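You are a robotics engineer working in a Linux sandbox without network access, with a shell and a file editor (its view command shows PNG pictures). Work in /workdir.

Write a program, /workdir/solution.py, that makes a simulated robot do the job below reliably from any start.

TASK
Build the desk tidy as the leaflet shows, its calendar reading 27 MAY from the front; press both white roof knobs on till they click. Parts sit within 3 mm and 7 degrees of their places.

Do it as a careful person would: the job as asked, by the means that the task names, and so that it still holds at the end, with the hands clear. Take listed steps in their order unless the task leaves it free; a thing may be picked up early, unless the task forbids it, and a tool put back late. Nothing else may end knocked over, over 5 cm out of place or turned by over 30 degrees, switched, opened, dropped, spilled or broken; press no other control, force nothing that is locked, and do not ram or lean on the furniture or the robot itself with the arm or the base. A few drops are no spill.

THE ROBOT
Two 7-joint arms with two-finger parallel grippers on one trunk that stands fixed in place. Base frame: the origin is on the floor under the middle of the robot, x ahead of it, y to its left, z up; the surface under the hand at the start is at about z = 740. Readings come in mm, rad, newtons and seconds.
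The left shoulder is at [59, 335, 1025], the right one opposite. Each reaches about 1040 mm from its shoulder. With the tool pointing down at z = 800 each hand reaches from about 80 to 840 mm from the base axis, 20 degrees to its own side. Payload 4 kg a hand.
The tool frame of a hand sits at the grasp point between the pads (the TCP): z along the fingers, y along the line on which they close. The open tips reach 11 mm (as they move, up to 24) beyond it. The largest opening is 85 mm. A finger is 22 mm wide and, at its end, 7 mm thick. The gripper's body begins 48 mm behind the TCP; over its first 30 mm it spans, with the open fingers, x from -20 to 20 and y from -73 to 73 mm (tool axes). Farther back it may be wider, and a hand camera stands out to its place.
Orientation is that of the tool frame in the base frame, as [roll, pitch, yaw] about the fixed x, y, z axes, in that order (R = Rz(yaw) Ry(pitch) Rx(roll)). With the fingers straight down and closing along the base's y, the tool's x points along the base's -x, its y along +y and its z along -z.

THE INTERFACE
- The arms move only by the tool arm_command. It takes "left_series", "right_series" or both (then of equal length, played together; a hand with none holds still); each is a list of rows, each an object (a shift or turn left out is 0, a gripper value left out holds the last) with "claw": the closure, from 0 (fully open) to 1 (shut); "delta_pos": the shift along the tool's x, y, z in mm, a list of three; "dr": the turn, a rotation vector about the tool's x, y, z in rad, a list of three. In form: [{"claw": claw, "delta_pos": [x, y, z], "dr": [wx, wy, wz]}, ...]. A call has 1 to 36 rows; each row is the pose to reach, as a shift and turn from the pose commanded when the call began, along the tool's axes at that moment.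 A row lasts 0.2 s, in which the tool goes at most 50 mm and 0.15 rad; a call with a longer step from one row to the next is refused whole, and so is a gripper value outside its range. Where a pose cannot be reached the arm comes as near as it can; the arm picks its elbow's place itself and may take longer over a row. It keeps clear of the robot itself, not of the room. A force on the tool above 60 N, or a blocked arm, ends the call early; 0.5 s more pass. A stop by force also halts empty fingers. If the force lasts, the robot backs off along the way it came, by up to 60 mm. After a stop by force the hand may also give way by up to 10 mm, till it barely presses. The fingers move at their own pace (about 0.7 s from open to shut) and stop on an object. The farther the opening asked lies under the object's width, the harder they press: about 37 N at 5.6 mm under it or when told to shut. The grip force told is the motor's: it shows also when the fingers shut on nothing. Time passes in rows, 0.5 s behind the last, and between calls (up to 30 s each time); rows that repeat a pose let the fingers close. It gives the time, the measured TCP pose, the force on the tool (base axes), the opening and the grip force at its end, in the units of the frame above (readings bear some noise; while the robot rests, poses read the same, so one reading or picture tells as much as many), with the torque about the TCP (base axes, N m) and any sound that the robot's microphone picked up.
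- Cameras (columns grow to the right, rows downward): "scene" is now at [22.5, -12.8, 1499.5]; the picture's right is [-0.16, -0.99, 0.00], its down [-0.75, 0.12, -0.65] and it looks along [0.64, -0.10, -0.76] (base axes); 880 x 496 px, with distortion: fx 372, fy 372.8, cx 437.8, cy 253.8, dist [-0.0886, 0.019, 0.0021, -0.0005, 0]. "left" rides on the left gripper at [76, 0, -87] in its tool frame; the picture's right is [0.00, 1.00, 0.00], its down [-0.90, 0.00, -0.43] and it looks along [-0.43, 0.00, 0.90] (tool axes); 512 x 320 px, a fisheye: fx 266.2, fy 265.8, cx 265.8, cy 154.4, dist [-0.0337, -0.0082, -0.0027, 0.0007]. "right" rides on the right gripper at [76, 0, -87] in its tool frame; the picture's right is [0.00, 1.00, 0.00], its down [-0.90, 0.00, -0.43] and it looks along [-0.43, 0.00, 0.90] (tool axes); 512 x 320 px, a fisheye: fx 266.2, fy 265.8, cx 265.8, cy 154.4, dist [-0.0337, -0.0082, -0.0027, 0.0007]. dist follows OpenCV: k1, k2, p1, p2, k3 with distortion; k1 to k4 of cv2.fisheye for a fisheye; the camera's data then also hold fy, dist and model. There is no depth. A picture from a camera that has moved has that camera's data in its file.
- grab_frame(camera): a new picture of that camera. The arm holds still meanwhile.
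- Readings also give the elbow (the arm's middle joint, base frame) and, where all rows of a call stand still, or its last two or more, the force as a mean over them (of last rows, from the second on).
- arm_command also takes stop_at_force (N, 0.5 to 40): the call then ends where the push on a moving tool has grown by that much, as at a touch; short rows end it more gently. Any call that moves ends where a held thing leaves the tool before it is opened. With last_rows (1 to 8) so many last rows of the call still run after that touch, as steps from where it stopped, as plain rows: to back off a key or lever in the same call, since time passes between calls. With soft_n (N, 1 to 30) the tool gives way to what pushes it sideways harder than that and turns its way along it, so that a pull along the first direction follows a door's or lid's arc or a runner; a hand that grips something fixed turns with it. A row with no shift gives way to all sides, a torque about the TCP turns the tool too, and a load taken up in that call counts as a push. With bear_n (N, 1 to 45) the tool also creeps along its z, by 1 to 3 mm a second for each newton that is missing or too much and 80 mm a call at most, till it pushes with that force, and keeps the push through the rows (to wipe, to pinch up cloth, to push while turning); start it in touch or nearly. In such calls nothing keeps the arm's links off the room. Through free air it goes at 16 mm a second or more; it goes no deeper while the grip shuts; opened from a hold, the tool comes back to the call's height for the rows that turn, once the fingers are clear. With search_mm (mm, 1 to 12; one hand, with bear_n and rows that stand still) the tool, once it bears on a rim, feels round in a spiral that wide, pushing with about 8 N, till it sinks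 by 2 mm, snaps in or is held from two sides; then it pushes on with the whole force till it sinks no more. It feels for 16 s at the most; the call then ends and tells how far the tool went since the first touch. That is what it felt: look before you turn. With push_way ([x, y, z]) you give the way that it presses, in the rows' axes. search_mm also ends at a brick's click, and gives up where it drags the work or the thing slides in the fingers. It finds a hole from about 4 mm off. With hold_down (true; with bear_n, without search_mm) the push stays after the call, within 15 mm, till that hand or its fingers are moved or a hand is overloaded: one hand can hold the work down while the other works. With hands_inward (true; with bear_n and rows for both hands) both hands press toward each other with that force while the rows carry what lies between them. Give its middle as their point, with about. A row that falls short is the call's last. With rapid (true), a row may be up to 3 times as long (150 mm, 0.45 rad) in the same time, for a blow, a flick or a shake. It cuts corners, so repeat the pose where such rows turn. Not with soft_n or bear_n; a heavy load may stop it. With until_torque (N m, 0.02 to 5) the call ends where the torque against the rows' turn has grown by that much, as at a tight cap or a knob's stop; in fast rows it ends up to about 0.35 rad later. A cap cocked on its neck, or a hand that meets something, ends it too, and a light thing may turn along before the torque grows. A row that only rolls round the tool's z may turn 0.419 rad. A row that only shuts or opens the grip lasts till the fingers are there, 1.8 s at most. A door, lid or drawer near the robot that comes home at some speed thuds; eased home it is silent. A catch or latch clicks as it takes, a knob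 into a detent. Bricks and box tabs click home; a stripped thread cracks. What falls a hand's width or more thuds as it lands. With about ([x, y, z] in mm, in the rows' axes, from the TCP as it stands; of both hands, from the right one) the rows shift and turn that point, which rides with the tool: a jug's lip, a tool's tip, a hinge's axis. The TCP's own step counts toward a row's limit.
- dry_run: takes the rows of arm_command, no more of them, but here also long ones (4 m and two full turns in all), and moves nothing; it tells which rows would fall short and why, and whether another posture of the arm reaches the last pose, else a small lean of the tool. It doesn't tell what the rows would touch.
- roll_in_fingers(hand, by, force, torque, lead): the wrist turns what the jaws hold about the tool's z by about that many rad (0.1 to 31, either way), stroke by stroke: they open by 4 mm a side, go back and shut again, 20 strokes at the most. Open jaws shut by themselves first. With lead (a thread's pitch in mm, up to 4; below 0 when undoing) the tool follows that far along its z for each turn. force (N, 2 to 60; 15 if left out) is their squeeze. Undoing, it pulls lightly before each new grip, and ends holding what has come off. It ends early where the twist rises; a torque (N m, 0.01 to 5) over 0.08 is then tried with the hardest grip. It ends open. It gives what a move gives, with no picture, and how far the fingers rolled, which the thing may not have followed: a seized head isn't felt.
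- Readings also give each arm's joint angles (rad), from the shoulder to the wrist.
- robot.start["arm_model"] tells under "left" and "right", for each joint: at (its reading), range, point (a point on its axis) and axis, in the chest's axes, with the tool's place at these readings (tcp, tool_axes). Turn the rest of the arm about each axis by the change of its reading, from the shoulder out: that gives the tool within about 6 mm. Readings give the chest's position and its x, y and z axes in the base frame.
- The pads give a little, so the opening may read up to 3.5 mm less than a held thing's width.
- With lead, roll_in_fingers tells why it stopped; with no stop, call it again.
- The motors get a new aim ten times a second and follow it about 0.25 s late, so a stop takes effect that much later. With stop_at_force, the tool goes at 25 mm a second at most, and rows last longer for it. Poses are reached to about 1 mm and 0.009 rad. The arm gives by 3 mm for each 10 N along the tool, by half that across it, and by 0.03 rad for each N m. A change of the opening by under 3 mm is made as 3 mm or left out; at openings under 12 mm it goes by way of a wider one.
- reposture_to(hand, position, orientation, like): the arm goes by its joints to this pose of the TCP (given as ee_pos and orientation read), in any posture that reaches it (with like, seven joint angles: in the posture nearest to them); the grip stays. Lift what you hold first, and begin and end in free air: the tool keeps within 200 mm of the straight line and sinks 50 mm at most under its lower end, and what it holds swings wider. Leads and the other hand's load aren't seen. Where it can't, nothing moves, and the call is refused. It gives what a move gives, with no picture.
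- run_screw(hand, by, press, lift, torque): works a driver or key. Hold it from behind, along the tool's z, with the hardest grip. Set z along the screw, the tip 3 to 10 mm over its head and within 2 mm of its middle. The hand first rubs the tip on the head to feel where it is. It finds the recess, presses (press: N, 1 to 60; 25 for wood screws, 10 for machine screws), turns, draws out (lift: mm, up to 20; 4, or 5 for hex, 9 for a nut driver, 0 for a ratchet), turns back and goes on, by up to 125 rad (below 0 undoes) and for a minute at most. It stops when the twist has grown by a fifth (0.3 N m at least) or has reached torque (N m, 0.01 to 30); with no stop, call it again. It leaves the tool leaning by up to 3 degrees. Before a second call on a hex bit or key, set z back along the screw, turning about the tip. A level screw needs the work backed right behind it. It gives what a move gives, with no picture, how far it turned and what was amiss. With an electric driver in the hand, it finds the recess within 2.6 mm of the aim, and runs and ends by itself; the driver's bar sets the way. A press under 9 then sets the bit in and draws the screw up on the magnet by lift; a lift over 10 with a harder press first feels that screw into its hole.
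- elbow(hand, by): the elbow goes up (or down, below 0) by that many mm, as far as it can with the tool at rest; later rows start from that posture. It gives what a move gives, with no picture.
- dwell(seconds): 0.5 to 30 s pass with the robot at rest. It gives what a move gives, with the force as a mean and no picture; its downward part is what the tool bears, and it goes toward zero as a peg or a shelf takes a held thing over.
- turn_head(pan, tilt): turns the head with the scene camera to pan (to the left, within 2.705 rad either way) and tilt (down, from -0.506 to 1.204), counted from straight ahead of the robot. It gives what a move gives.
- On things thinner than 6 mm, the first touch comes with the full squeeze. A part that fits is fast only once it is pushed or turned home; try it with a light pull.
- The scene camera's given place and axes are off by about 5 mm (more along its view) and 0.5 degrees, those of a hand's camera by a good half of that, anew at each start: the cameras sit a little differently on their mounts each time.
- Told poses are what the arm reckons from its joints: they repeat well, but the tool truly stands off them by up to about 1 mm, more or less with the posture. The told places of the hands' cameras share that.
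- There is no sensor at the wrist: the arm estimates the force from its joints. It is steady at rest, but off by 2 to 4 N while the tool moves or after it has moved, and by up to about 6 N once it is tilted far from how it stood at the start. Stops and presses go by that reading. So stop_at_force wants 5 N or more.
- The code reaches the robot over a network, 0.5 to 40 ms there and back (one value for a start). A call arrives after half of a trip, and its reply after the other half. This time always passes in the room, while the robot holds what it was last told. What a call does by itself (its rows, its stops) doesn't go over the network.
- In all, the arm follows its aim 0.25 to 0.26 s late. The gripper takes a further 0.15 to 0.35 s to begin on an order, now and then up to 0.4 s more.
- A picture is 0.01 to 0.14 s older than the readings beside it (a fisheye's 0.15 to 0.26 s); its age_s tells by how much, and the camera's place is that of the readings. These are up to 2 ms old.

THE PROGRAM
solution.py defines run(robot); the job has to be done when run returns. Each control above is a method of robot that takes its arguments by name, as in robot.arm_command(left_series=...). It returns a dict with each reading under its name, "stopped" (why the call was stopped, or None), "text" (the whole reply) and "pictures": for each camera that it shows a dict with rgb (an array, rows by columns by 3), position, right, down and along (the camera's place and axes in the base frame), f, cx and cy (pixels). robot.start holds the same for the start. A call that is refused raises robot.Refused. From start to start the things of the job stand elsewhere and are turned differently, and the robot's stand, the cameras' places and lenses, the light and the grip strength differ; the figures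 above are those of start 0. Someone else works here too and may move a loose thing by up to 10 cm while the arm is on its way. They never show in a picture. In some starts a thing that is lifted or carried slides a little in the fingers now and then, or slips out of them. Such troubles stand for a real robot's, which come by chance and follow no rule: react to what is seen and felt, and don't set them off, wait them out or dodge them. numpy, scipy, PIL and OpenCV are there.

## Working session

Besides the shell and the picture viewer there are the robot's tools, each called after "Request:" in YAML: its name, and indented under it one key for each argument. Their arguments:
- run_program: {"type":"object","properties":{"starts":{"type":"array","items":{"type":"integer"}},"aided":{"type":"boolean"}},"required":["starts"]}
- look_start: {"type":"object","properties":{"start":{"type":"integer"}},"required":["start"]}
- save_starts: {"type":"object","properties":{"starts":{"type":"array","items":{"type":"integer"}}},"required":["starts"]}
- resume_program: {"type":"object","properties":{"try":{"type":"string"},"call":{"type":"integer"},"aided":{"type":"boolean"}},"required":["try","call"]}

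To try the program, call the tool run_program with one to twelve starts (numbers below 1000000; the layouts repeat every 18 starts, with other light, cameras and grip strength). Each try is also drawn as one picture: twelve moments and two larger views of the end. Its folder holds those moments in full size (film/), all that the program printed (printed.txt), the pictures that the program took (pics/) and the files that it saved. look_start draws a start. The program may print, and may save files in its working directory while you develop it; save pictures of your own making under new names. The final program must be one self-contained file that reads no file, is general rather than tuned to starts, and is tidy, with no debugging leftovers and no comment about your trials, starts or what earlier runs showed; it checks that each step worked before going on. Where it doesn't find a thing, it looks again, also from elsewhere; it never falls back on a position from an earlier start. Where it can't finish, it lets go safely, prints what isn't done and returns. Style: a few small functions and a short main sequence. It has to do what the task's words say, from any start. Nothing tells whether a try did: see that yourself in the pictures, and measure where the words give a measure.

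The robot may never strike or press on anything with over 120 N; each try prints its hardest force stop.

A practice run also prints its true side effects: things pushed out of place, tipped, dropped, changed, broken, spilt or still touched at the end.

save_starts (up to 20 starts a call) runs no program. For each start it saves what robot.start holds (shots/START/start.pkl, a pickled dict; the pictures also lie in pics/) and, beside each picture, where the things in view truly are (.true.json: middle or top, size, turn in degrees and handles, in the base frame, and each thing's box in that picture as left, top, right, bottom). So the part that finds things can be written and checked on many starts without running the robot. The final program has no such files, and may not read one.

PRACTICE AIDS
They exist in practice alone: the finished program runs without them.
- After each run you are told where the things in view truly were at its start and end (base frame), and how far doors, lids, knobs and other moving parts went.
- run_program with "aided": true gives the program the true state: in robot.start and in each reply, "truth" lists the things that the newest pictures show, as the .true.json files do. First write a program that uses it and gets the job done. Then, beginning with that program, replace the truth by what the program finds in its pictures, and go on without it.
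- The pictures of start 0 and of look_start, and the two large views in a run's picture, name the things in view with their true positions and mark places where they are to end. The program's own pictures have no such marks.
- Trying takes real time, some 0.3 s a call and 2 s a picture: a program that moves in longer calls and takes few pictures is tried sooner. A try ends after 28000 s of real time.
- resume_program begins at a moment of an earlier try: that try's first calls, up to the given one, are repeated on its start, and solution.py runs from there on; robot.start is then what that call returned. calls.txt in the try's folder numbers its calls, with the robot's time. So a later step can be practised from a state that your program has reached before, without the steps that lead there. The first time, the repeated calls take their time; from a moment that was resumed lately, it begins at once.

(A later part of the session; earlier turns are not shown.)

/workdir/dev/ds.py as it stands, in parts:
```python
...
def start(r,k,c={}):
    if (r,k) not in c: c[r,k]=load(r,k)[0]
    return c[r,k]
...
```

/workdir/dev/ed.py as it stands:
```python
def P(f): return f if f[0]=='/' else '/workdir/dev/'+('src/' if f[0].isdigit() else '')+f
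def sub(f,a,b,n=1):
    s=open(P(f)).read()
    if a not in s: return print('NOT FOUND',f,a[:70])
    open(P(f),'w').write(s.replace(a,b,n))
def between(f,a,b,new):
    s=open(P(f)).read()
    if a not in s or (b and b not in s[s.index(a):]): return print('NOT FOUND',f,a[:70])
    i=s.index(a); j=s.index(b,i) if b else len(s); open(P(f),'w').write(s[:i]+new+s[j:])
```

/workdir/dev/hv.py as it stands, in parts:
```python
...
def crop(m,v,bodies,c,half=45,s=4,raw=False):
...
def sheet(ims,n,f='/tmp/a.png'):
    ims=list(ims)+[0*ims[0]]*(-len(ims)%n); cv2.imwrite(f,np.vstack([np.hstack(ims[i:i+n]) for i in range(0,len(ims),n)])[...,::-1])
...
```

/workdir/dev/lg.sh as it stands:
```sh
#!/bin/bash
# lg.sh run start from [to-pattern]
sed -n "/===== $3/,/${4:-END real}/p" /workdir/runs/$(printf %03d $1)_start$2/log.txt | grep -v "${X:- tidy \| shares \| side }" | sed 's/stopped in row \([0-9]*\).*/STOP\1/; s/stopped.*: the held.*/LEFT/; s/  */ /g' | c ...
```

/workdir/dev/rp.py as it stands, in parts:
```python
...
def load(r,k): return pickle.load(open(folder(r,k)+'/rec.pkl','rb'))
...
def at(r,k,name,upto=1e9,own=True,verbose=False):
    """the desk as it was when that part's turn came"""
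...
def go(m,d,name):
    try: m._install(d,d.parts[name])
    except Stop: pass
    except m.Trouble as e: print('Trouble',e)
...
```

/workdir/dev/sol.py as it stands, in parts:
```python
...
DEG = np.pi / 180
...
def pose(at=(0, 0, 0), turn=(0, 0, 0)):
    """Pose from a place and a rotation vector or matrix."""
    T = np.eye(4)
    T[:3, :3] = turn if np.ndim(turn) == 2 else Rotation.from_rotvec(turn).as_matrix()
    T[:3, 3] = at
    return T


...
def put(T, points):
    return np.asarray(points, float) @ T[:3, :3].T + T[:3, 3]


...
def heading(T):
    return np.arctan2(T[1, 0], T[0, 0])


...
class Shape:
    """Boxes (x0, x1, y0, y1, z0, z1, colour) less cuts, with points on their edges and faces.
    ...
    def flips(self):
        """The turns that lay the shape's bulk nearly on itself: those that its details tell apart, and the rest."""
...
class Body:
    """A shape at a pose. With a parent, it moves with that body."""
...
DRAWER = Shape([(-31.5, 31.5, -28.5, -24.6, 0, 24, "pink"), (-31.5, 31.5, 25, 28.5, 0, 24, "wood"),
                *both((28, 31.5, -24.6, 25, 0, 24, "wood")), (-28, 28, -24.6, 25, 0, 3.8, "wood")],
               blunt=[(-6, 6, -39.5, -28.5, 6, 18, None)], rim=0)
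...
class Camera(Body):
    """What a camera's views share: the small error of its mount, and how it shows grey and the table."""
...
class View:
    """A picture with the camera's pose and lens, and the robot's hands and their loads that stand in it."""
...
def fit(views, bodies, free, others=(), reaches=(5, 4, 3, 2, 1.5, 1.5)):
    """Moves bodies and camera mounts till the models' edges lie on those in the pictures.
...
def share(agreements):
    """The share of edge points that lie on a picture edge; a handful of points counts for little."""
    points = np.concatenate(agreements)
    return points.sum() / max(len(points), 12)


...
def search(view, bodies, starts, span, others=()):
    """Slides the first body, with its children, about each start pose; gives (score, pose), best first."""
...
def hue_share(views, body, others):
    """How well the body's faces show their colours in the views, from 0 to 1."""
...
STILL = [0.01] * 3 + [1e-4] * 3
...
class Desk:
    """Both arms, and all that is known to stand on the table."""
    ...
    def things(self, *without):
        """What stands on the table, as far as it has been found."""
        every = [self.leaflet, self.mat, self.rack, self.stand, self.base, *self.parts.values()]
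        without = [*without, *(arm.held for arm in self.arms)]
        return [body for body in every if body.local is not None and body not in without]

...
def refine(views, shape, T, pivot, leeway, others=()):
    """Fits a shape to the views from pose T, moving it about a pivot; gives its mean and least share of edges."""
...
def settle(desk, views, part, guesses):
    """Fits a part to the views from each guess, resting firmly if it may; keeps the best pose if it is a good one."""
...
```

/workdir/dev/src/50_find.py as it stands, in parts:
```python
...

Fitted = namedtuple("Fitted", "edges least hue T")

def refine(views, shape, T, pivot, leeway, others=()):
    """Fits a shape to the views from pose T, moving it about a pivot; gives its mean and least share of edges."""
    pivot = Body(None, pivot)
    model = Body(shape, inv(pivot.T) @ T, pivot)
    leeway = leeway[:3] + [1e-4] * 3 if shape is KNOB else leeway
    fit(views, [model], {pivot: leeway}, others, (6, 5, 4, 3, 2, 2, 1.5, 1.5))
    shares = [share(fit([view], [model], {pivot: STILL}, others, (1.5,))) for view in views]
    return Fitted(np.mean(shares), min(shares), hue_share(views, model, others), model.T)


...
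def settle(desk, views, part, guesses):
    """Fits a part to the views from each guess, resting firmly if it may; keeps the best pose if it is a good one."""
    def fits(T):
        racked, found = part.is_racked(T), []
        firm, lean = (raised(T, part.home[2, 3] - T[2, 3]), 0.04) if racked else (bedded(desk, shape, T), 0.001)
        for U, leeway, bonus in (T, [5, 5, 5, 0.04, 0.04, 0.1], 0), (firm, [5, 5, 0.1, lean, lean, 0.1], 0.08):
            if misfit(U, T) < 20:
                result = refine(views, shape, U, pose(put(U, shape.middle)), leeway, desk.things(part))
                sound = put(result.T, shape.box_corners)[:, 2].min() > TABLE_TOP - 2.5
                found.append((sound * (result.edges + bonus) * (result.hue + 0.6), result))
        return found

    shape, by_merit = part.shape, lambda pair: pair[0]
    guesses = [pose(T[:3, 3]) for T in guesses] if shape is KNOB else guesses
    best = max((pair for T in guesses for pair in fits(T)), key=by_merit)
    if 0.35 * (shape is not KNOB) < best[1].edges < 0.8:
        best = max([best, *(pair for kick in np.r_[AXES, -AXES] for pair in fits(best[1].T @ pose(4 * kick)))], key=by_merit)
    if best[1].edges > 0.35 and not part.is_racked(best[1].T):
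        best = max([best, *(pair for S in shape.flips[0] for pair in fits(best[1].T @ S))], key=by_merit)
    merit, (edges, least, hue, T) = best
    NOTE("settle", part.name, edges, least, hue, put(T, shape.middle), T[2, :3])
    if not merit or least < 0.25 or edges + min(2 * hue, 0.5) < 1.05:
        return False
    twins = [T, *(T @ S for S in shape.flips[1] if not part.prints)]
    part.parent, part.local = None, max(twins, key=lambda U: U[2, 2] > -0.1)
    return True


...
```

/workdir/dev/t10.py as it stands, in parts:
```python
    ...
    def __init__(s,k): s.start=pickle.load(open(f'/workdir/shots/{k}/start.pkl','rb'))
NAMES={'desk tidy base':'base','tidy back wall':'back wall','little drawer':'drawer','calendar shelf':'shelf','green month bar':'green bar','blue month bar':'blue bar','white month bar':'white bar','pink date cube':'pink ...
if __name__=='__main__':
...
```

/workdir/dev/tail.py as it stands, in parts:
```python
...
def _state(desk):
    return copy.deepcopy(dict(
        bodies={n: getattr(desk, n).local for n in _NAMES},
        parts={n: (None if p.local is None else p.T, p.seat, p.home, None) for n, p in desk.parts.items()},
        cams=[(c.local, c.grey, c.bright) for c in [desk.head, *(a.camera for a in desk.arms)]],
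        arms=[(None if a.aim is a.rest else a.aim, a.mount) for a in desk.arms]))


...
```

```bash
cd /workdir/dev; cat stats.py | head -40; for s in 32 33 34 35 36 37 38 39 42 46 48 49; do echo -n "$s: "; grep "=====" ../runs/019_start$s/log.txt | sed 's/^[0-9]*@//; s/ ===== .*//' | tr '\n' ' '; tail -1 ../runs/019_start$s/log.txt | cut -c1-60; done
```

```text
import sys,re,glob
r=int(sys.argv[1]); what=sys.argv[2].split(',')
for f in sorted(glob.glob(f'/workdir/runs/{r:03d}_start*/log.txt')):
    part=''; out=[]
    for l in open(f):
        w=l.replace('[',' ').replace(']',' ').split()
        if len(w)<2: continue
        if w[1]=='=====': part=' '.join(w[2:])
        if w[1]=='held' and 'held' in what:
            t=list(map(float,w[-6:]))
            if max(map(abs,t[:2]))>2.5 or abs(t[5])>2.5: out.append(f'{w[0]} {part} held {t[0]:.1f},{t[1]:.1f},{t[5]:.1f}')
        if w[1]=='SITS' and 'sits' in what:
            t=list(map(float,w[-7:]))
            if t[0]<.55 or max(map(abs,t[1:4]))>1.2 or max(map(abs,t[4:]))>2: out.append(f'{w[0]} {part} SITS '+','.join('%.1f'%x for x in t))
        if w[1]=='lower' and 'lower' in what and float(w[3])>1.6: out.append(f'{w[0]} {part} lower {w[2]} {w[3]}')
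        if w[1]=='push' and 'push' in what and max(abs(float(x)) for x in w[2:5])>1.2: out.append(f'{w[0]} {part} push '+','.join(w[2:5]))
        if w[1] in('MISHAP','BAD','SOUND','missed','CRASH','SHORT') and 'bad' in what: out.append(f'{w[0]} {part} '+' '.join(w[1:9]))
    print(f.split('/')[-2][4:],'; '.join(out))
32: 95 150 215 268 325 381 443 508 569 628 820 904 985 1048 1099 1164 1277 1329 1079@1667 END real 2419.34
33: 98 188 246 303 357 419 482 549 608 674 771 868 977 1051 1107 1214 1316 1364 1054@1718 END real 2517.88
34: 95 190 249 351 412 471 535 602 665 730 863 940 1032 1106 1399 1474 1575 1628 1178@1983 END real 2798.36
35: 97 184 242 296 353 410 470 535 597 656 1078 1167 1244 1326 1437 1511 1627 1692 1226@2018 END real 2869.58
36: 91 188 248 304 362 419 473 529 588 653 1130@2401 END real 3154.89
37: 95 172 222 273 326 382 443 502 558 616 760 869 934 996 1100 1177 1280 1335 1089@1643 END real 2447.73
38: 99 179 234 294 352 409 468 526 584 641 792 867 947 1016 1069 1127 1217 1287 1039@1622 END real 2370.39
39: 98 182 238 297 355 416 482 551 618 682 812 896 975 1049 1137 1200 1297 1342 1091@1744 END real 2473.26
42: 94 195 257 317 381 441 505 570 640 703 930 1062 1129 1202 1258 1333 1430 1515 1183@1893 END real 2660.37
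46: 96 170 227 286 345 406 463 520 578 638 805@1541 END real 2346.73
48: 94 178 232 291 350 408 472 543 604 663 822 940 1017 1085 1144 1253 1356 1424 955@1505 END real 2243.64
49: 99 197 262 322 381 442 498 559 622 684 551@1047 END real 1724.27
```

```bash
cd /workdir/dev; python3 - <<'E'
import re,glob,numpy as np,collections
D=collections.defaultdict(list)
for f in sorted(glob.glob('/workdir/runs/019_*/log.txt')):
    k=f.split('start')[1][:2]; part=None
    for l in open(f):
        m=re.search('===== (.*)',l)
        if m: part=m.group(1); D[part].append([k,0,'',''])
        elif part and ' lower ' in l: D[part][-1][1]+=1
        elif part and ' SITS ' in l: D[part][-1][2]+=re.sub(' +',' ',l.split(part)[1].strip())+' '
for p,v in D.items():
    if 'knob' in p: continue
    A=np.array([[float(x) for x in re.findall(r'-?\d+\.\d*',s[2])[-7:]] for s in v if s[2]])
    print('%-18s'%p,'lowers',''.join(str(min(s[1],9)) for s in v),'nsits',''.join(str(s[2].count('[')) for s in v),'minedge %.2f'%A[:,0].min(),'mean',A[:,1:4].mean(0).round(1),'max',abs(A[:,1:]).max(0).round(1))
E
```

```text
back wall          lowers 111121111211 nsits 111111111111 minedge 0.72 mean [-0.  -0.1  0. ] max [0.4 0.5 0.5 0.7 0.5 0.2]
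left tall wall     lowers 211111111111 nsits 111111111111 minedge 0.63 mean [0.3 0.4 0.5] max [0.6 1.2 0.8 0.7 0.2 0.5]
right tall wall    lowers 111111111111 nsits 111111111111 minedge 0.70 mean [ 0.2  0.2 -0. ] max [0.6 0.6 1.4 0.5 0.3 0.7]
left end wall      lowers 111111112111 nsits 111111111111 minedge 0.67 mean [-0.1  0.3 -0.4] max [0.7 0.8 0.8 0.6 0.8 0.3]
right end wall     lowers 111111121111 nsits 111111111111 minedge 0.78 mean [0.5 0.  0.3] max [1.  0.6 0.8 0.5 0.4 0.8]
left front panel   lowers 111111111111 nsits 111111111111 minedge 0.63 mean [-0.4  0.1  0.3] max [0.9 0.7 1.4 0.8 0.5 0.6]
right front panel  lowers 111111111111 nsits 111111111111 minedge 0.66 mean [ 0.2  0.2 -0.1] max [1.  0.8 0.9 0.6 0.5 0.6]
left divider       lowers 111111111111 nsits 111111111111 minedge 0.56 mean [-0.   0.2 -0.1] max [0.8 0.6 1.7 3.4 0.5 0.8]
right divider      lowers 111111111111 nsits 111111111111 minedge 0.64 mean [ 0.1  0.3 -0. ] max [1.  1.5 0.4 2.1 0.7 1. ]
drawer             lowers 111101111111 nsits 111101111111 minedge 0.41 mean [-0.3 -1.   0.3] max [0.9 2.  1.1 0.5 0.8 1.3]
shelf              lowers 111211211 nsits 111111111 minedge 0.76 mean [-0.2  0.1  0.3] max [0.7 0.6 0.6 0.9 0.5 0.3]
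green bar          lowers 111111111 nsits 111111111 minedge 0.85 mean [-0.2 -0.1  0.1] max [1.4 1.2 0.4 1.9 0.2 0.3]
blue bar           lowers 111111111 nsits 111111111 minedge 0.78 mean [-0.4 -0.   0.3] max [1.1 1.4 0.8 0.8 0.5 0.6]
white bar          lowers 111111111 nsits 111111111 minedge 0.65 mean [-0.2 -1.1 -0.1] max [0.8 1.6 0.8 0.5 0.8 0.9]
pink cube          lowers 111111111 nsits 111111111 minedge 0.80 mean [-0.6 -0.4 -0.1] max [1.4 1.2 0.6 1.2 0.5 0.7]
cream cube         lowers 111211111 nsits 111111111 minedge 0.82 mean [ 0.4 -0.3 -0.1] max [1.2 1.3 0.5 0.8 1.4 0.5]
roof               lowers 111111111 nsits 111111111 minedge 0.72 mean [-0.2  0.4  0.6] max [0.5 0.9 1.4 1.2 1.4 0.7]
```

```bash
cd /workdir/dev; python3 - <<'E'
from rp import *
s,rec=load(19,36)
for i in (425,452,455):
    print(i,[t for t in rec[i][2].get('truth',[]) if 'drawer' in t['name']])
E
cat > cs.py <<'E'
# collects the settle calls of a run's part: cs.py run part start... -> /tmp/cs/run_start_part.pkl
from rp import *
import copy,re
def collect(r,k,name,most=14):
    m,R,d=at(r,k,name); st=m.settle; out=[]
    def hook(desk,views,part,guesses):
        idx=[i for i in range(R.i) if R.rec[i][0]=='grab_frame']; truth=R.rec[idx[-1]][2].get('truth',[])
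        vs=[dict(told=v.told,cam=(v.camera.local,v.camera.grey,v.camera.bright),hands=[(h.shape.boxes,h.T) for h in v.hands],pic=v.pic) for v in views]
        e=dict(at=R.i,views=vs,state=m._state(desk),guesses=guesses,truth=truth,caller=sys._getframe(1).f_code.co_name,name=name)
        e['ok']=st(desk,views,part,guesses); e['T']=part.T if e['ok'] else None; out.append(e)
        if len(out)>=most: raise Stop
        return e['ok']
    init=m.View.__init__
    def ini(self,picture,*a): self.pic=dict(picture); init(self,picture,*a)
    m.View.__init__=ini; m.settle=hook
    try: go(m,d,name)
    except AssertionError as e: print('diverged',e)
    os.makedirs('/tmp/cs',exist_ok=True); pickle.dump((R.start,out),open(f'/tmp/cs/{r}_{k}_{name}.pkl','wb')); print(r,k,name,len(out),flush=True)
if __name__=='__main__':
    for k in sys.argv[3:]:
        for name in sys.argv[2].split(','):
            try: collect(int(sys.argv[1]),int(k),name)
            except KeyError: pass
E
(python3 cs.py 19 drawer,shelf 32 33 34 35 36 37 > /tmp/m1.txt 2>&1 & python3 cs.py 19 drawer,shelf 38 39 42 46 48 49 > /tmp/m2.txt 2>&1; wait); cat /tmp/m1.txt /tmp/m2.txt | grep -v : | tr '\n' ';'
```

```text
425 [{'name': 'little drawer', 'centre': [474.0, -411.0, 752.0], 'size': [63.0, 68.0, 24.0], 'yaw': 178.0, 'tilt': 0, 'foot_top_z': [740.0, 764.0]}]
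452 [{'name': 'little drawer', 'centre': [374.0, -200.0, 774.0], 'size': [63.0, 68.0, 24.0], 'yaw': -135.0, 'tilt': 90, 'foot_top_z': [740.0, 808.0]}]
455 [{'name': 'little drawer', 'centre': [374.0, -200.0, 774.0], 'size': [63.0, 68.0, 24.0], 'yaw': -135.0, 'tilt': 90, 'foot_top_z': [740.0, 808.0]}]
19 32 drawer 7;19 32 shelf 2;19 33 drawer 4;19 33 shelf 2;19 34 drawer 2;19 34 shelf 2;19 35 drawer 14;19 35 shelf 2;19 36 drawer 14;19 37 drawer 6;19 37 shelf 4;19 38 drawer 6;19 38 shelf 2;19 39 drawer 4;19 39 shelf 2;19 42 drawer 10;19 42 shelf 4;19 46 drawer 14;19 48 drawer 6;19 48 shelf 5;Trouble the drawer would not go in its place;19 49 drawer 13;
```

```bash
cd /workdir/dev; cat > es.py <<'E'
# evaluates settle on collected cases
import pickle,glob,sys,types,time,numpy as np
import sol
from sol import *
from hv import crop,sheet
np.set_printoptions(precision=2,suppress=True,linewidth=200)
TN={'drawer':'drawer','shelf':'shelf','green bar':'green month','blue bar':'blue month','white bar':'white month','pink cube':'pink date','cream cube':'cream date','roof':'roof','back wall':'back wall'}
def cases(pattern):
    for f in sorted(glob.glob('/tmp/cs/'+pattern+'.pkl')):
        start,cs=pickle.load(open(f,'rb'))
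        for i,e in enumerate(cs): yield f.split('/')[-1][:-4]+'#%d'%i,start,e
def setup(start,e):
    d=Desk(types.SimpleNamespace(start=start)); s=e['state']
    for n,T in s['bodies'].items(): getattr(d,n).local=T
    for n,(T,seat,home,_) in s['parts'].items():
        p=d.parts[n]; p.seat,p.home,p.parent=seat,home,None if seat is None else d.base
        if T is not None: p.T=T
    views=[]
    for v in e['views']:
        c=Camera(); c.local,c.grey,c.bright=v['cam']
        views.append(View(v['pic'],v['told'],c,[Body(Shape([],blunt=[(*b,None) for b in B]),T) for B,T in v['hands']]))
    t=[t for t in e['truth'] if TN.get(e['name'],'zzz') in t['name']]
    return d,views,d.parts[e['name']],t[0] if t else None
def judge(p,T,t):
    if T is None: return 'none'
    if not t: return '?'
    dist=np.linalg.norm(put(T,p.shape.middle)-t['centre']); tilt=np.degrees(np.arccos(np.clip(T[2,2],-1,1))); dy=(heading(T)/DEG-t['yaw']+180)%360-180
    return 'ok' if dist<3.5 and abs(tilt-t['tilt'])<5 and abs(dy)<5 else 'BAD(%.0f,%.0f,%.0f)'%(dist,tilt-t['tilt'],dy)
if __name__=='__main__':
    a,b=map(int,sys.argv[2:4])
    for j,(name,start,e) in enumerate(cases(sys.argv[1])):
        if j%b!=a: continue
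        d,views,p,t=setup(start,e); old=judge(p,e['T'],t); log=[]; sol.NOTE=lambda *w: log.append(w)
        near=t and min(np.linalg.norm(put(T,p.shape.middle)-t['centre']) for T in e['guesses'])
        if near and near>25: continue
        ok=sol.settle(d,views,p,e['guesses']); new=judge(p,p.T if ok else None,t)
        print(name,e['caller'][:4],len(views),t and t['tilt'],old,'->',new,np.round(log[-1][2:5],2),flush=True)
E
cat > /tmp/k5.py <<'E'
import sys; sys.path.insert(0,'/workdir/dev')
from es import *
ims=[]
for name,start,e in cases('19_*_drawer'):
    if name[-2:]!='#0': continue
    d,views,p,t=setup(start,e); T=e['T']; out=[]
    Ts=[T]+[T@S for S in DRAWER.flips[0]]
    for U in Ts:
        r=refine(views,DRAWER,U,pose(put(U,DRAWER.middle)),[5,5,5,.04,.04,.1],d.things(p))
        b=Body(DRAWER,r.T); ag=fit(views,[b],{b:STILL},d.things(p),(1.5,))[0]
        out.append('%s%d/%d h%.2f'%('*' if judge(p,r.T,t)=='ok' else '',ag.sum(),len(ag),r.hue))
        if judge(p,r.T,t)=='ok': ims.append(crop(sol,views[0],[b],b.middle,80,2))
    print(name,*out,sep=' | ')
sheet(ims,4)
E
rm -f /tmp/a.png; python3 /tmp/k5.py
```

```text
19_32_drawer#0 | 248/268 h0.74 | 146/267 h0.34 | 145/279 h0.46 | 436/490 h0.49 | *437/477 h0.69 | 255/281 h0.51 | 216/491 h0.48 | 216/479 h0.38
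19_33_drawer#0 | *466/492 h0.57 | 247/491 h0.32 | 215/481 h0.41 | 188/269 h0.43 | 186/282 h0.61 | 445/479 h0.43 | 158/269 h0.40 | 159/282 h0.49
19_34_drawer#0 | 236/244 h0.72 | 128/239 h0.44 | 129/239 h0.43 | 459/485 h0.47 | *455/475 h0.68 | 239/254 h0.49 | 260/455 h0.40 | 263/464 h0.44
19_35_drawer#0 | 216/235 h0.77 | 127/221 h0.49 | 125/230 h0.53 | 394/448 h0.57 | *404/454 h0.73 | 210/229 h0.58 | 224/450 h0.42 | 222/439 h0.50
19_36_drawer#0 | 236/255 h0.51 | 117/295 h0.31 | 161/255 h0.32 | 397/472 h0.34 | *415/482 h0.50 | 226/245 h0.33 | 250/484 h0.30 | 241/477 h0.31
19_37_drawer#0 | 226/239 h0.81 | 117/216 h0.62 | 100/204 h0.40 | 411/465 h0.52 | *413/458 h0.80 | 234/246 h0.56 | 187/442 h0.37 | 208/467 h0.55
19_38_drawer#0 | 198/248 h0.68 | 119/246 h0.55 | 125/245 h0.38 | 449/486 h0.54 | *445/479 h0.74 | 203/255 h0.53 | 260/477 h0.48 | 221/489 h0.49
19_39_drawer#0 | 259/266 h0.75 | 116/214 h0.45 | 118/216 h0.53 | 427/460 h0.45 | *434/460 h0.69 | 247/253 h0.45 | 243/441 h0.46 | 224/437 h0.43
19_42_drawer#0 | *451/491 h0.73 | 269/476 h0.49 | 235/489 h0.44 | 249/270 h0.39 | 259/282 h0.71 | 435/478 h0.46 | 123/282 h0.50 | 141/266 h0.53
19_46_drawer#0 | 169/219 h0.76 | 118/256 h0.45 | 116/254 h0.42 | 366/458 h0.41 | *344/448 h0.74 | 172/229 h0.41 | 236/474 h0.41 | 204/451 h0.41
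19_48_drawer#0 | 230/236 h0.67 | 129/231 h0.42 | 130/231 h0.36 | 432/470 h0.39 | *432/459 h0.64 | 233/247 h0.40 | 239/418 h0.35 | 234/414 h0.40
19_49_drawer#0 | 258/282 h0.78 | 139/282 h0.54 | 132/268 h0.49 | 417/478 h0.44 | *440/490 h0.75 | 249/270 h0.44 | 201/477 h0.43 | 209/490 h0.50
```

View /tmp/a.png

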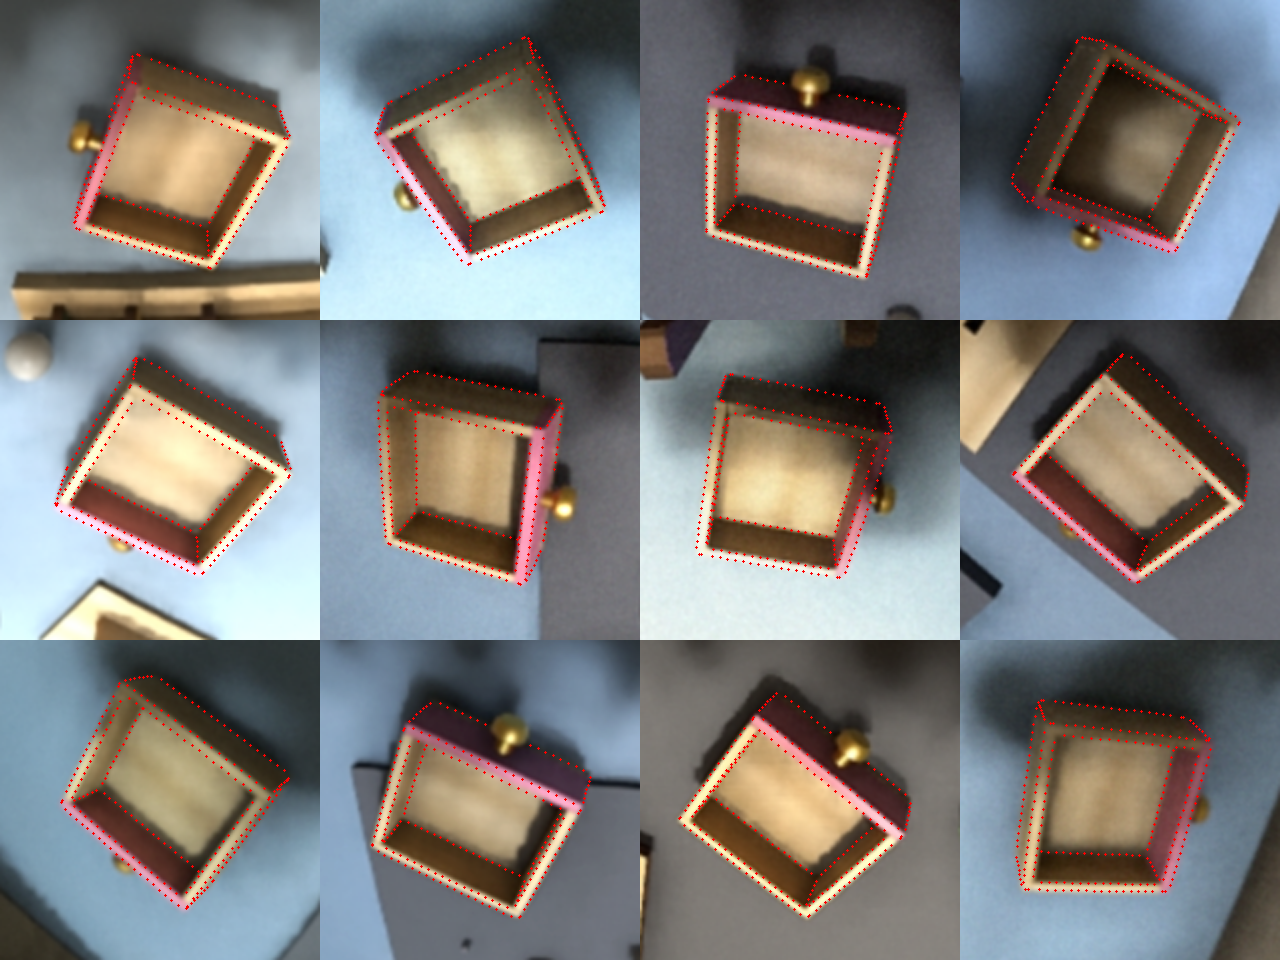

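```bash
cd /workdir/dev; python3 - <<'E'
from ed import *
sub('50_find.py','Fitted = namedtuple("Fitted", "edges least hue T")','Fitted = namedtuple("Fitted", "edges least count hue T")')
sub('50_find.py','''    shares = [share(fit([view], [model], {pivot: STILL}, others, (1.5,))) for view in views]
    return Fitted(np.mean(shares), min(shares), hue_share(views, model, others), model.T)''','''    points = [fit([view], [model], {pivot: STILL}, others, (1.5,)) for view in views]
    shares, count = [share(p) for p in points], sum(len(p[0]) for p in points)
    return Fitted(np.mean(shares), min(shares), count, hue_share(views, model, others), model.T)''')
sub('50_find.py','(result.edges + bonus) * (result.hue + 0.6), result','(result.edges + bonus) * result.count ** 0.4 * (result.hue + 0.6), result')
sub('50_find.py','merit, (edges, least, hue, T) = best','merit, (edges, least, _, hue, T) = best')
E
./build.sh tail.py; cat > /tmp/k5.py <<'E'
import sys; sys.path.insert(0,'/workdir/dev')
from es import *
ims=[]
for pat,idx in (('19_36_drawer',(1,2)),('19_48_shelf',(0,1))):
  for name,start,e in cases(pat):
    if int(name.split('#')[1]) not in idx: continue
    d,views,p,t=setup(start,e)
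    for v in views[:3]: ims.append(cv2.resize(np.clip(v.rgb,0,255).astype(np.uint8),None,fx=.8,fy=.8)); print(name,t,v.camera.grey,v.camera.bright)
sheet(ims,3)
E
rm -f /tmp/a.png; python3 /tmp/k5.py; ./lg.sh 19 48 shelf "===== green"; ./lg.sh 19 39 "white bar" "===== pink"; ./lg.sh 19 34 "green bar" "===== pink"
```

```text
19_36_drawer#1 {'name': 'little drawer', 'centre': [474.0, -411.0, 752.0], 'size': [63.0, 68.0, 24.0], 'yaw': 178.0, 'tilt': 0, 'foot_top_z': [740.0, 764.0]} [ 0.1  -0.11] 5.3390365
19_36_drawer#1 {'name': 'little drawer', 'centre': [474.0, -411.0, 752.0], 'size': [63.0, 68.0, 24.0], 'yaw': 178.0, 'tilt': 0, 'foot_top_z': [740.0, 764.0]} [ 0.1  -0.11] 5.3390365
19_36_drawer#1 {'name': 'little drawer', 'centre': [474.0, -411.0, 752.0], 'size': [63.0, 68.0, 24.0], 'yaw': 178.0, 'tilt': 0, 'foot_top_z': [740.0, 764.0]} [ 0.1  -0.11] 5.3390365
19_36_drawer#2 {'name': 'little drawer', 'centre': [374.0, -200.0, 774.0], 'size': [63.0, 68.0, 24.0], 'yaw': -135.0, 'tilt': 90, 'foot_top_z': [740.0, 808.0]} [ 0.1  -0.11] 5.3390365
19_36_drawer#2 {'name': 'little drawer', 'centre': [374.0, -200.0, 774.0], 'size': [63.0, 68.0, 24.0], 'yaw': -135.0, 'tilt': 90, 'foot_top_z': [740.0, 808.0]} [ 0.1  -0.11] 5.3390365
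19_48_shelf#0 {'name': 'calendar shelf', 'centre': [558.0, -208.0, 757.0], 'size': [74.0, 59.0, 34.0], 'yaw': -136.0, 'tilt': 0, 'foot_top_z': [740.0, 774.0]} [ 0.06 -0.07] 5.3110905
19_48_shelf#0 {'name': 'calendar shelf', 'centre': [558.0, -208.0, 757.0], 'size': [74.0, 59.0, 34.0], 'yaw': -136.0, 'tilt': 0, 'foot_top_z': [740.0, 774.0]} [ 0.06 -0.07] 5.3110905
19_48_shelf#1 {'name': 'calendar shelf', 'centre': [479.0, -215.0, 757.0], 'size': [74.0, 59.0, 34.0], 'yaw': -136.0, 'tilt': 0, 'foot_top_z': [740.0, 774.0]} [ 0.06 -0.07] 5.3110905
19_48_shelf#1 {'name': 'calendar shelf', 'centre': [479.0, -215.0, 757.0], 'size': [74.0, 59.0, 34.0], 'yaw': -136.0, 'tilt': 0, 'foot_top_z': [740.0, 774.0]} [ 0.06 -0.07] 5.3110905
19_48_shelf#1 {'name': 'calendar shelf', 'centre': [479.0, -215.0, 757.0], 'size': [74.0, 59.0, 34.0], 'yaw': -136.0, 'tilt': 0, 'foot_top_z': [740.0, 774.0]} [ 0.06 -0.07] 5.3110905
495@822 ===== shelf
503@835 settle shelf 0.88 0.86 0.93 [ 558.18 -207.6 756.97] [-0. -0. 1.]
503@835 plan shelf right slack 0.00 w 5.90 final True tilts [0. 0.]
506@839 settle shelf 0.60 0.02 0.62 [ 558.18 -207.6 756.97] [-0. -0. 1.]
506@839 MISHAP it is not as it was
512@846 settle shelf 0.18 0.14 0.14 [ 530.06 -220.71 756.99] [-0. -0. 1.]
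512@846 blobs (1.02,485,-212) (0.26,662,-218) (0.10,395,-50)
515@849 locate 2.33
518@856 locate 2.30
521@868 locate 2.31
521@868 settle shelf 0.92 0.89 0.89 [ 478.9 -214.8 757. ] [-0. -0. 1.]
521@868 plan shelf right slack 0.00 w 5.90 final True tilts [0. 0.]
524@877 settle shelf 0.93 0.89 0.89 [ 478.86 -214.9 757. ] [-0. -0. 1.]
527@882 grip 5.90 6.10
544@906 held [0.75 0.84 0.84] 0.89 [ 0.56 0.16 -0.02 0.01 0.03 0.41]
547@916 lower (0,0) 0.50 [0. 0.4 5.2] None
557@934 push [-0.35 -0.3 -0.31] None
564@940 SITS shelf 0.78 [-0.67 -0.49 0.36 0.28 0.35 0.08]
564@940 ===== green bar
663@1049 ===== white bar
670@1060 settle white bar 0.98 0.97 0.33 [ 328.35 -173.31 745.98] [0. 0. 1.]
670@1060 prints white bar 0.91 -0.02 0
670@1060 plan white bar left slack 0.00 w 12 final True tilts [0. 0.]
674@1070 settle white bar 0.70 0.15 0.36 [ 328.29 -173.41 745.96] [0. 0. 1.]
674@1070 MISHAP it is not as it was
681@1082 settle white bar 0.99 0.98 0.32 [ 327.91 -173.62 745.98] [0. 0. 1.]
681@1082 prints white bar 0.91 -0.05 0
681@1082 plan white bar right slack 0.00 w 12 final True tilts [0. 0.]
684@1087 settle white bar 0.96 0.90 0.36 [ 327.9 -173.59 745.97] [0. 0. 1.]
687@1092 grip 12 11.90
705@1122 held [0.76 0.76 0.76] 0.39 [-0. 0. -0. 0. -0. -0.]
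707@1130 lower (0,0) 0.19 [ 0.7 -1.2 0.5] None
715@1137 prints white bar 0.41 0.10 0
715@1137 SITS white bar 0.65 [ 0.02 -0.66 0.04 0.05 -0.24 -0.29]
715@1137 ===== pink cube
563@940 ===== green bar
571@947 settle green bar 0.92 0.92 0.78 [ 598.18 -103.01 751.98] [-0. -0. 1.]
571@947 plan green bar right slack 0.00 w 12 final True tilts [0. 0.]
574@954 settle green bar 0.90 0.90 0.75 [ 597.91 -103.09 752.04] [0. 0. 1.]
577@958 grip 12 12.10
595@988 held [0.74 0.75 0.74] 0.46 [ 0. 0. 0. -0. 0. -0.]
597@996 lower (0,0) -0.24 [-3.4 -1.8 5.3] None
602@1006 STOPPED reposture_to stopped (left hand): the arm was blocked (arm near the robot's body); the commanded pose is now the measured o
602@1006 MISHAP the left arm was stopped
610@1018 settle green bar 0.83 0.80 0.73 [436.35 22.53 789.51] [-0.03 -0.01 1. ]
614@1027 push [ 0.59 0.49 -0.41] None
621@1032 SITS green bar 0.90 [ 0.55 0.1 -0.45 -0.07 -0.24 -0.2 ]
621@1032 ===== blue bar
628@1039 settle blue bar 0.85 0.78 0.85 [591.23 78.1 746.01] [-0. 0. 1.]
628@1039 plan blue bar left slack 0.00 w 12 final True tilts [0. 0.]
631@1042 settle blue bar 0.83 0.80 0.85 [591.33 78.24 746.03] [ 0. -0. 1.]
634@1047 grip 12 12.10
646@1060 travel right 3 16.41 18
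653@1074 held [0.69 0.78 0.78] 0.76 [-0.15 0.38 0.17 0. -0.13 -0.1 ]
655@1082 lower (0,0) 0.27 [-0.2 0. 3.2] None
658@1085 travel right 3 15.80 18
665@1101 push [0.11 2.79 0.03] None
672@1106 SITS blue bar 0.86 [ 0.61 0.51 0.56 0.29 0.08 -0.18]
672@1106 ===== white bar
679@1118 settle white bar 0.97 0.94 0.52 [ 892.73 -235.78 745.97] [-0. 0. 1.]
679@1118 prints white bar 0.81 -0.02 5
679@1118 plan white bar right slack 0.00 w 12.00 final False tilts [35. 35.]
682@1125 settle white bar 0.98 0.93 0.52 [ 892.73 -235.74 745.95] [ 0. -0. 1.]
685@1135 grip 12.00 0.00
685@1135 missed None 0.23
687@1138 MISHAP the fingers missed it
694@1149 settle white bar 0.32 0.29 0.23 [ 876.71 -266.28 746. ] [-0. -0. 1.]
694@1149 blobs (0.81,980,-136) (0.80,875,-100) (0.69,902,-136)
697@1155 locate 2.66
702@1172 locate 2.28
705@1180 locate 2.09
705@1180 settle white bar 0.35 0.25 0.55 [ 928.23 -141.26 835.26] [ 0.83 0.16 -0.54]
708@1188 locate 2.04
708@1188 settle white bar 0.32 0.19 0.59 [ 919.24 -134.7 826.41] [ 0.7 -0.32 -0.63]
713@1196 locate 2.69
718@1206 locate 2.52
721@1215 locate 1.82
721@1215 settle white bar 0.34 0.27 0.67 [ 900.14 -145.88 803.77] [0.51 0.79 0.34]
726@1230 locate 1.87
726@1230 settle white bar 0.34 0.22 0.66 [ 895.67 -146.94 799.36] [-0.55 -0.75 0.36]
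729@1236 locate 2.60
734@1248 locate 2.44
737@1254 locate 2.34
737@1254 settle white bar 0.53 0.47 0.62 [ 925.13 -143.03 836.38] [-0.86 -0.09 -0.5 ]
740@1265 locate 1.57
740@1265 settle white bar 0.43 0.25 0.63 [ 883.04 -159.84 817.81] [0.87 0.14 0.48]
743@1274 blobs (0.86,923,-289) (0.80,896,-106) (0.75,905,-139)
746@1276 locate 2.29
749@1286 locate 1.64
752@1301 locate 1.50
752@1301 settle white bar 0.90 0.79 0.46 [ 920.79 -291.01 745.84] [-0. 0.09 1. ]
752@1301 prints white bar 1.04 -0.08 5
752@1301 plan white bar right slack 15.00 w 12.00 final False tilts [35. 35.]
757@1313 settle white bar 0.91 0.78 0.50 [ 920.7 -291.09 745.88] [ 0. -0.07 1. ]
760@1318 grip 12.00 12.10
767@1332 held [0.73 0.98 0.57] 0.62 [-0.23 0.12 -0.18 -0.01 -0.01 0.57]
779@1350 settle white bar 0.83 0.79 0.50 [478.67 244.82 746. ] [ 0. -0. 1.]
779@1350 prints white bar 0.74 -0.04 0
779@1350 plan white bar left slack 0.00 w 12 final True tilts [0. 0.]
782@1354 settle white bar 0.88 0.78 0.51 [478.84 244.82 746.06] [ 0. -0. 1.]
785@1358 grip 12 12.10
797@1371 travel right 3 15.65 18
804@1385 held [0.53 0.69 0.7 ] 0.52 [ 0.77 0.89 -0.17 -0. 0.14 0.46]
806@1392 lower (0,0) 0.27 [ 0.1 -0.8 -1.4] None
814@1399 prints white bar 0.69 0.08 0
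814@1399 SITS white bar 0.81 [ 0.41 -1.28 -0.33 0.35 0.03 -0.19]
814@1399 ===== pink cube
```

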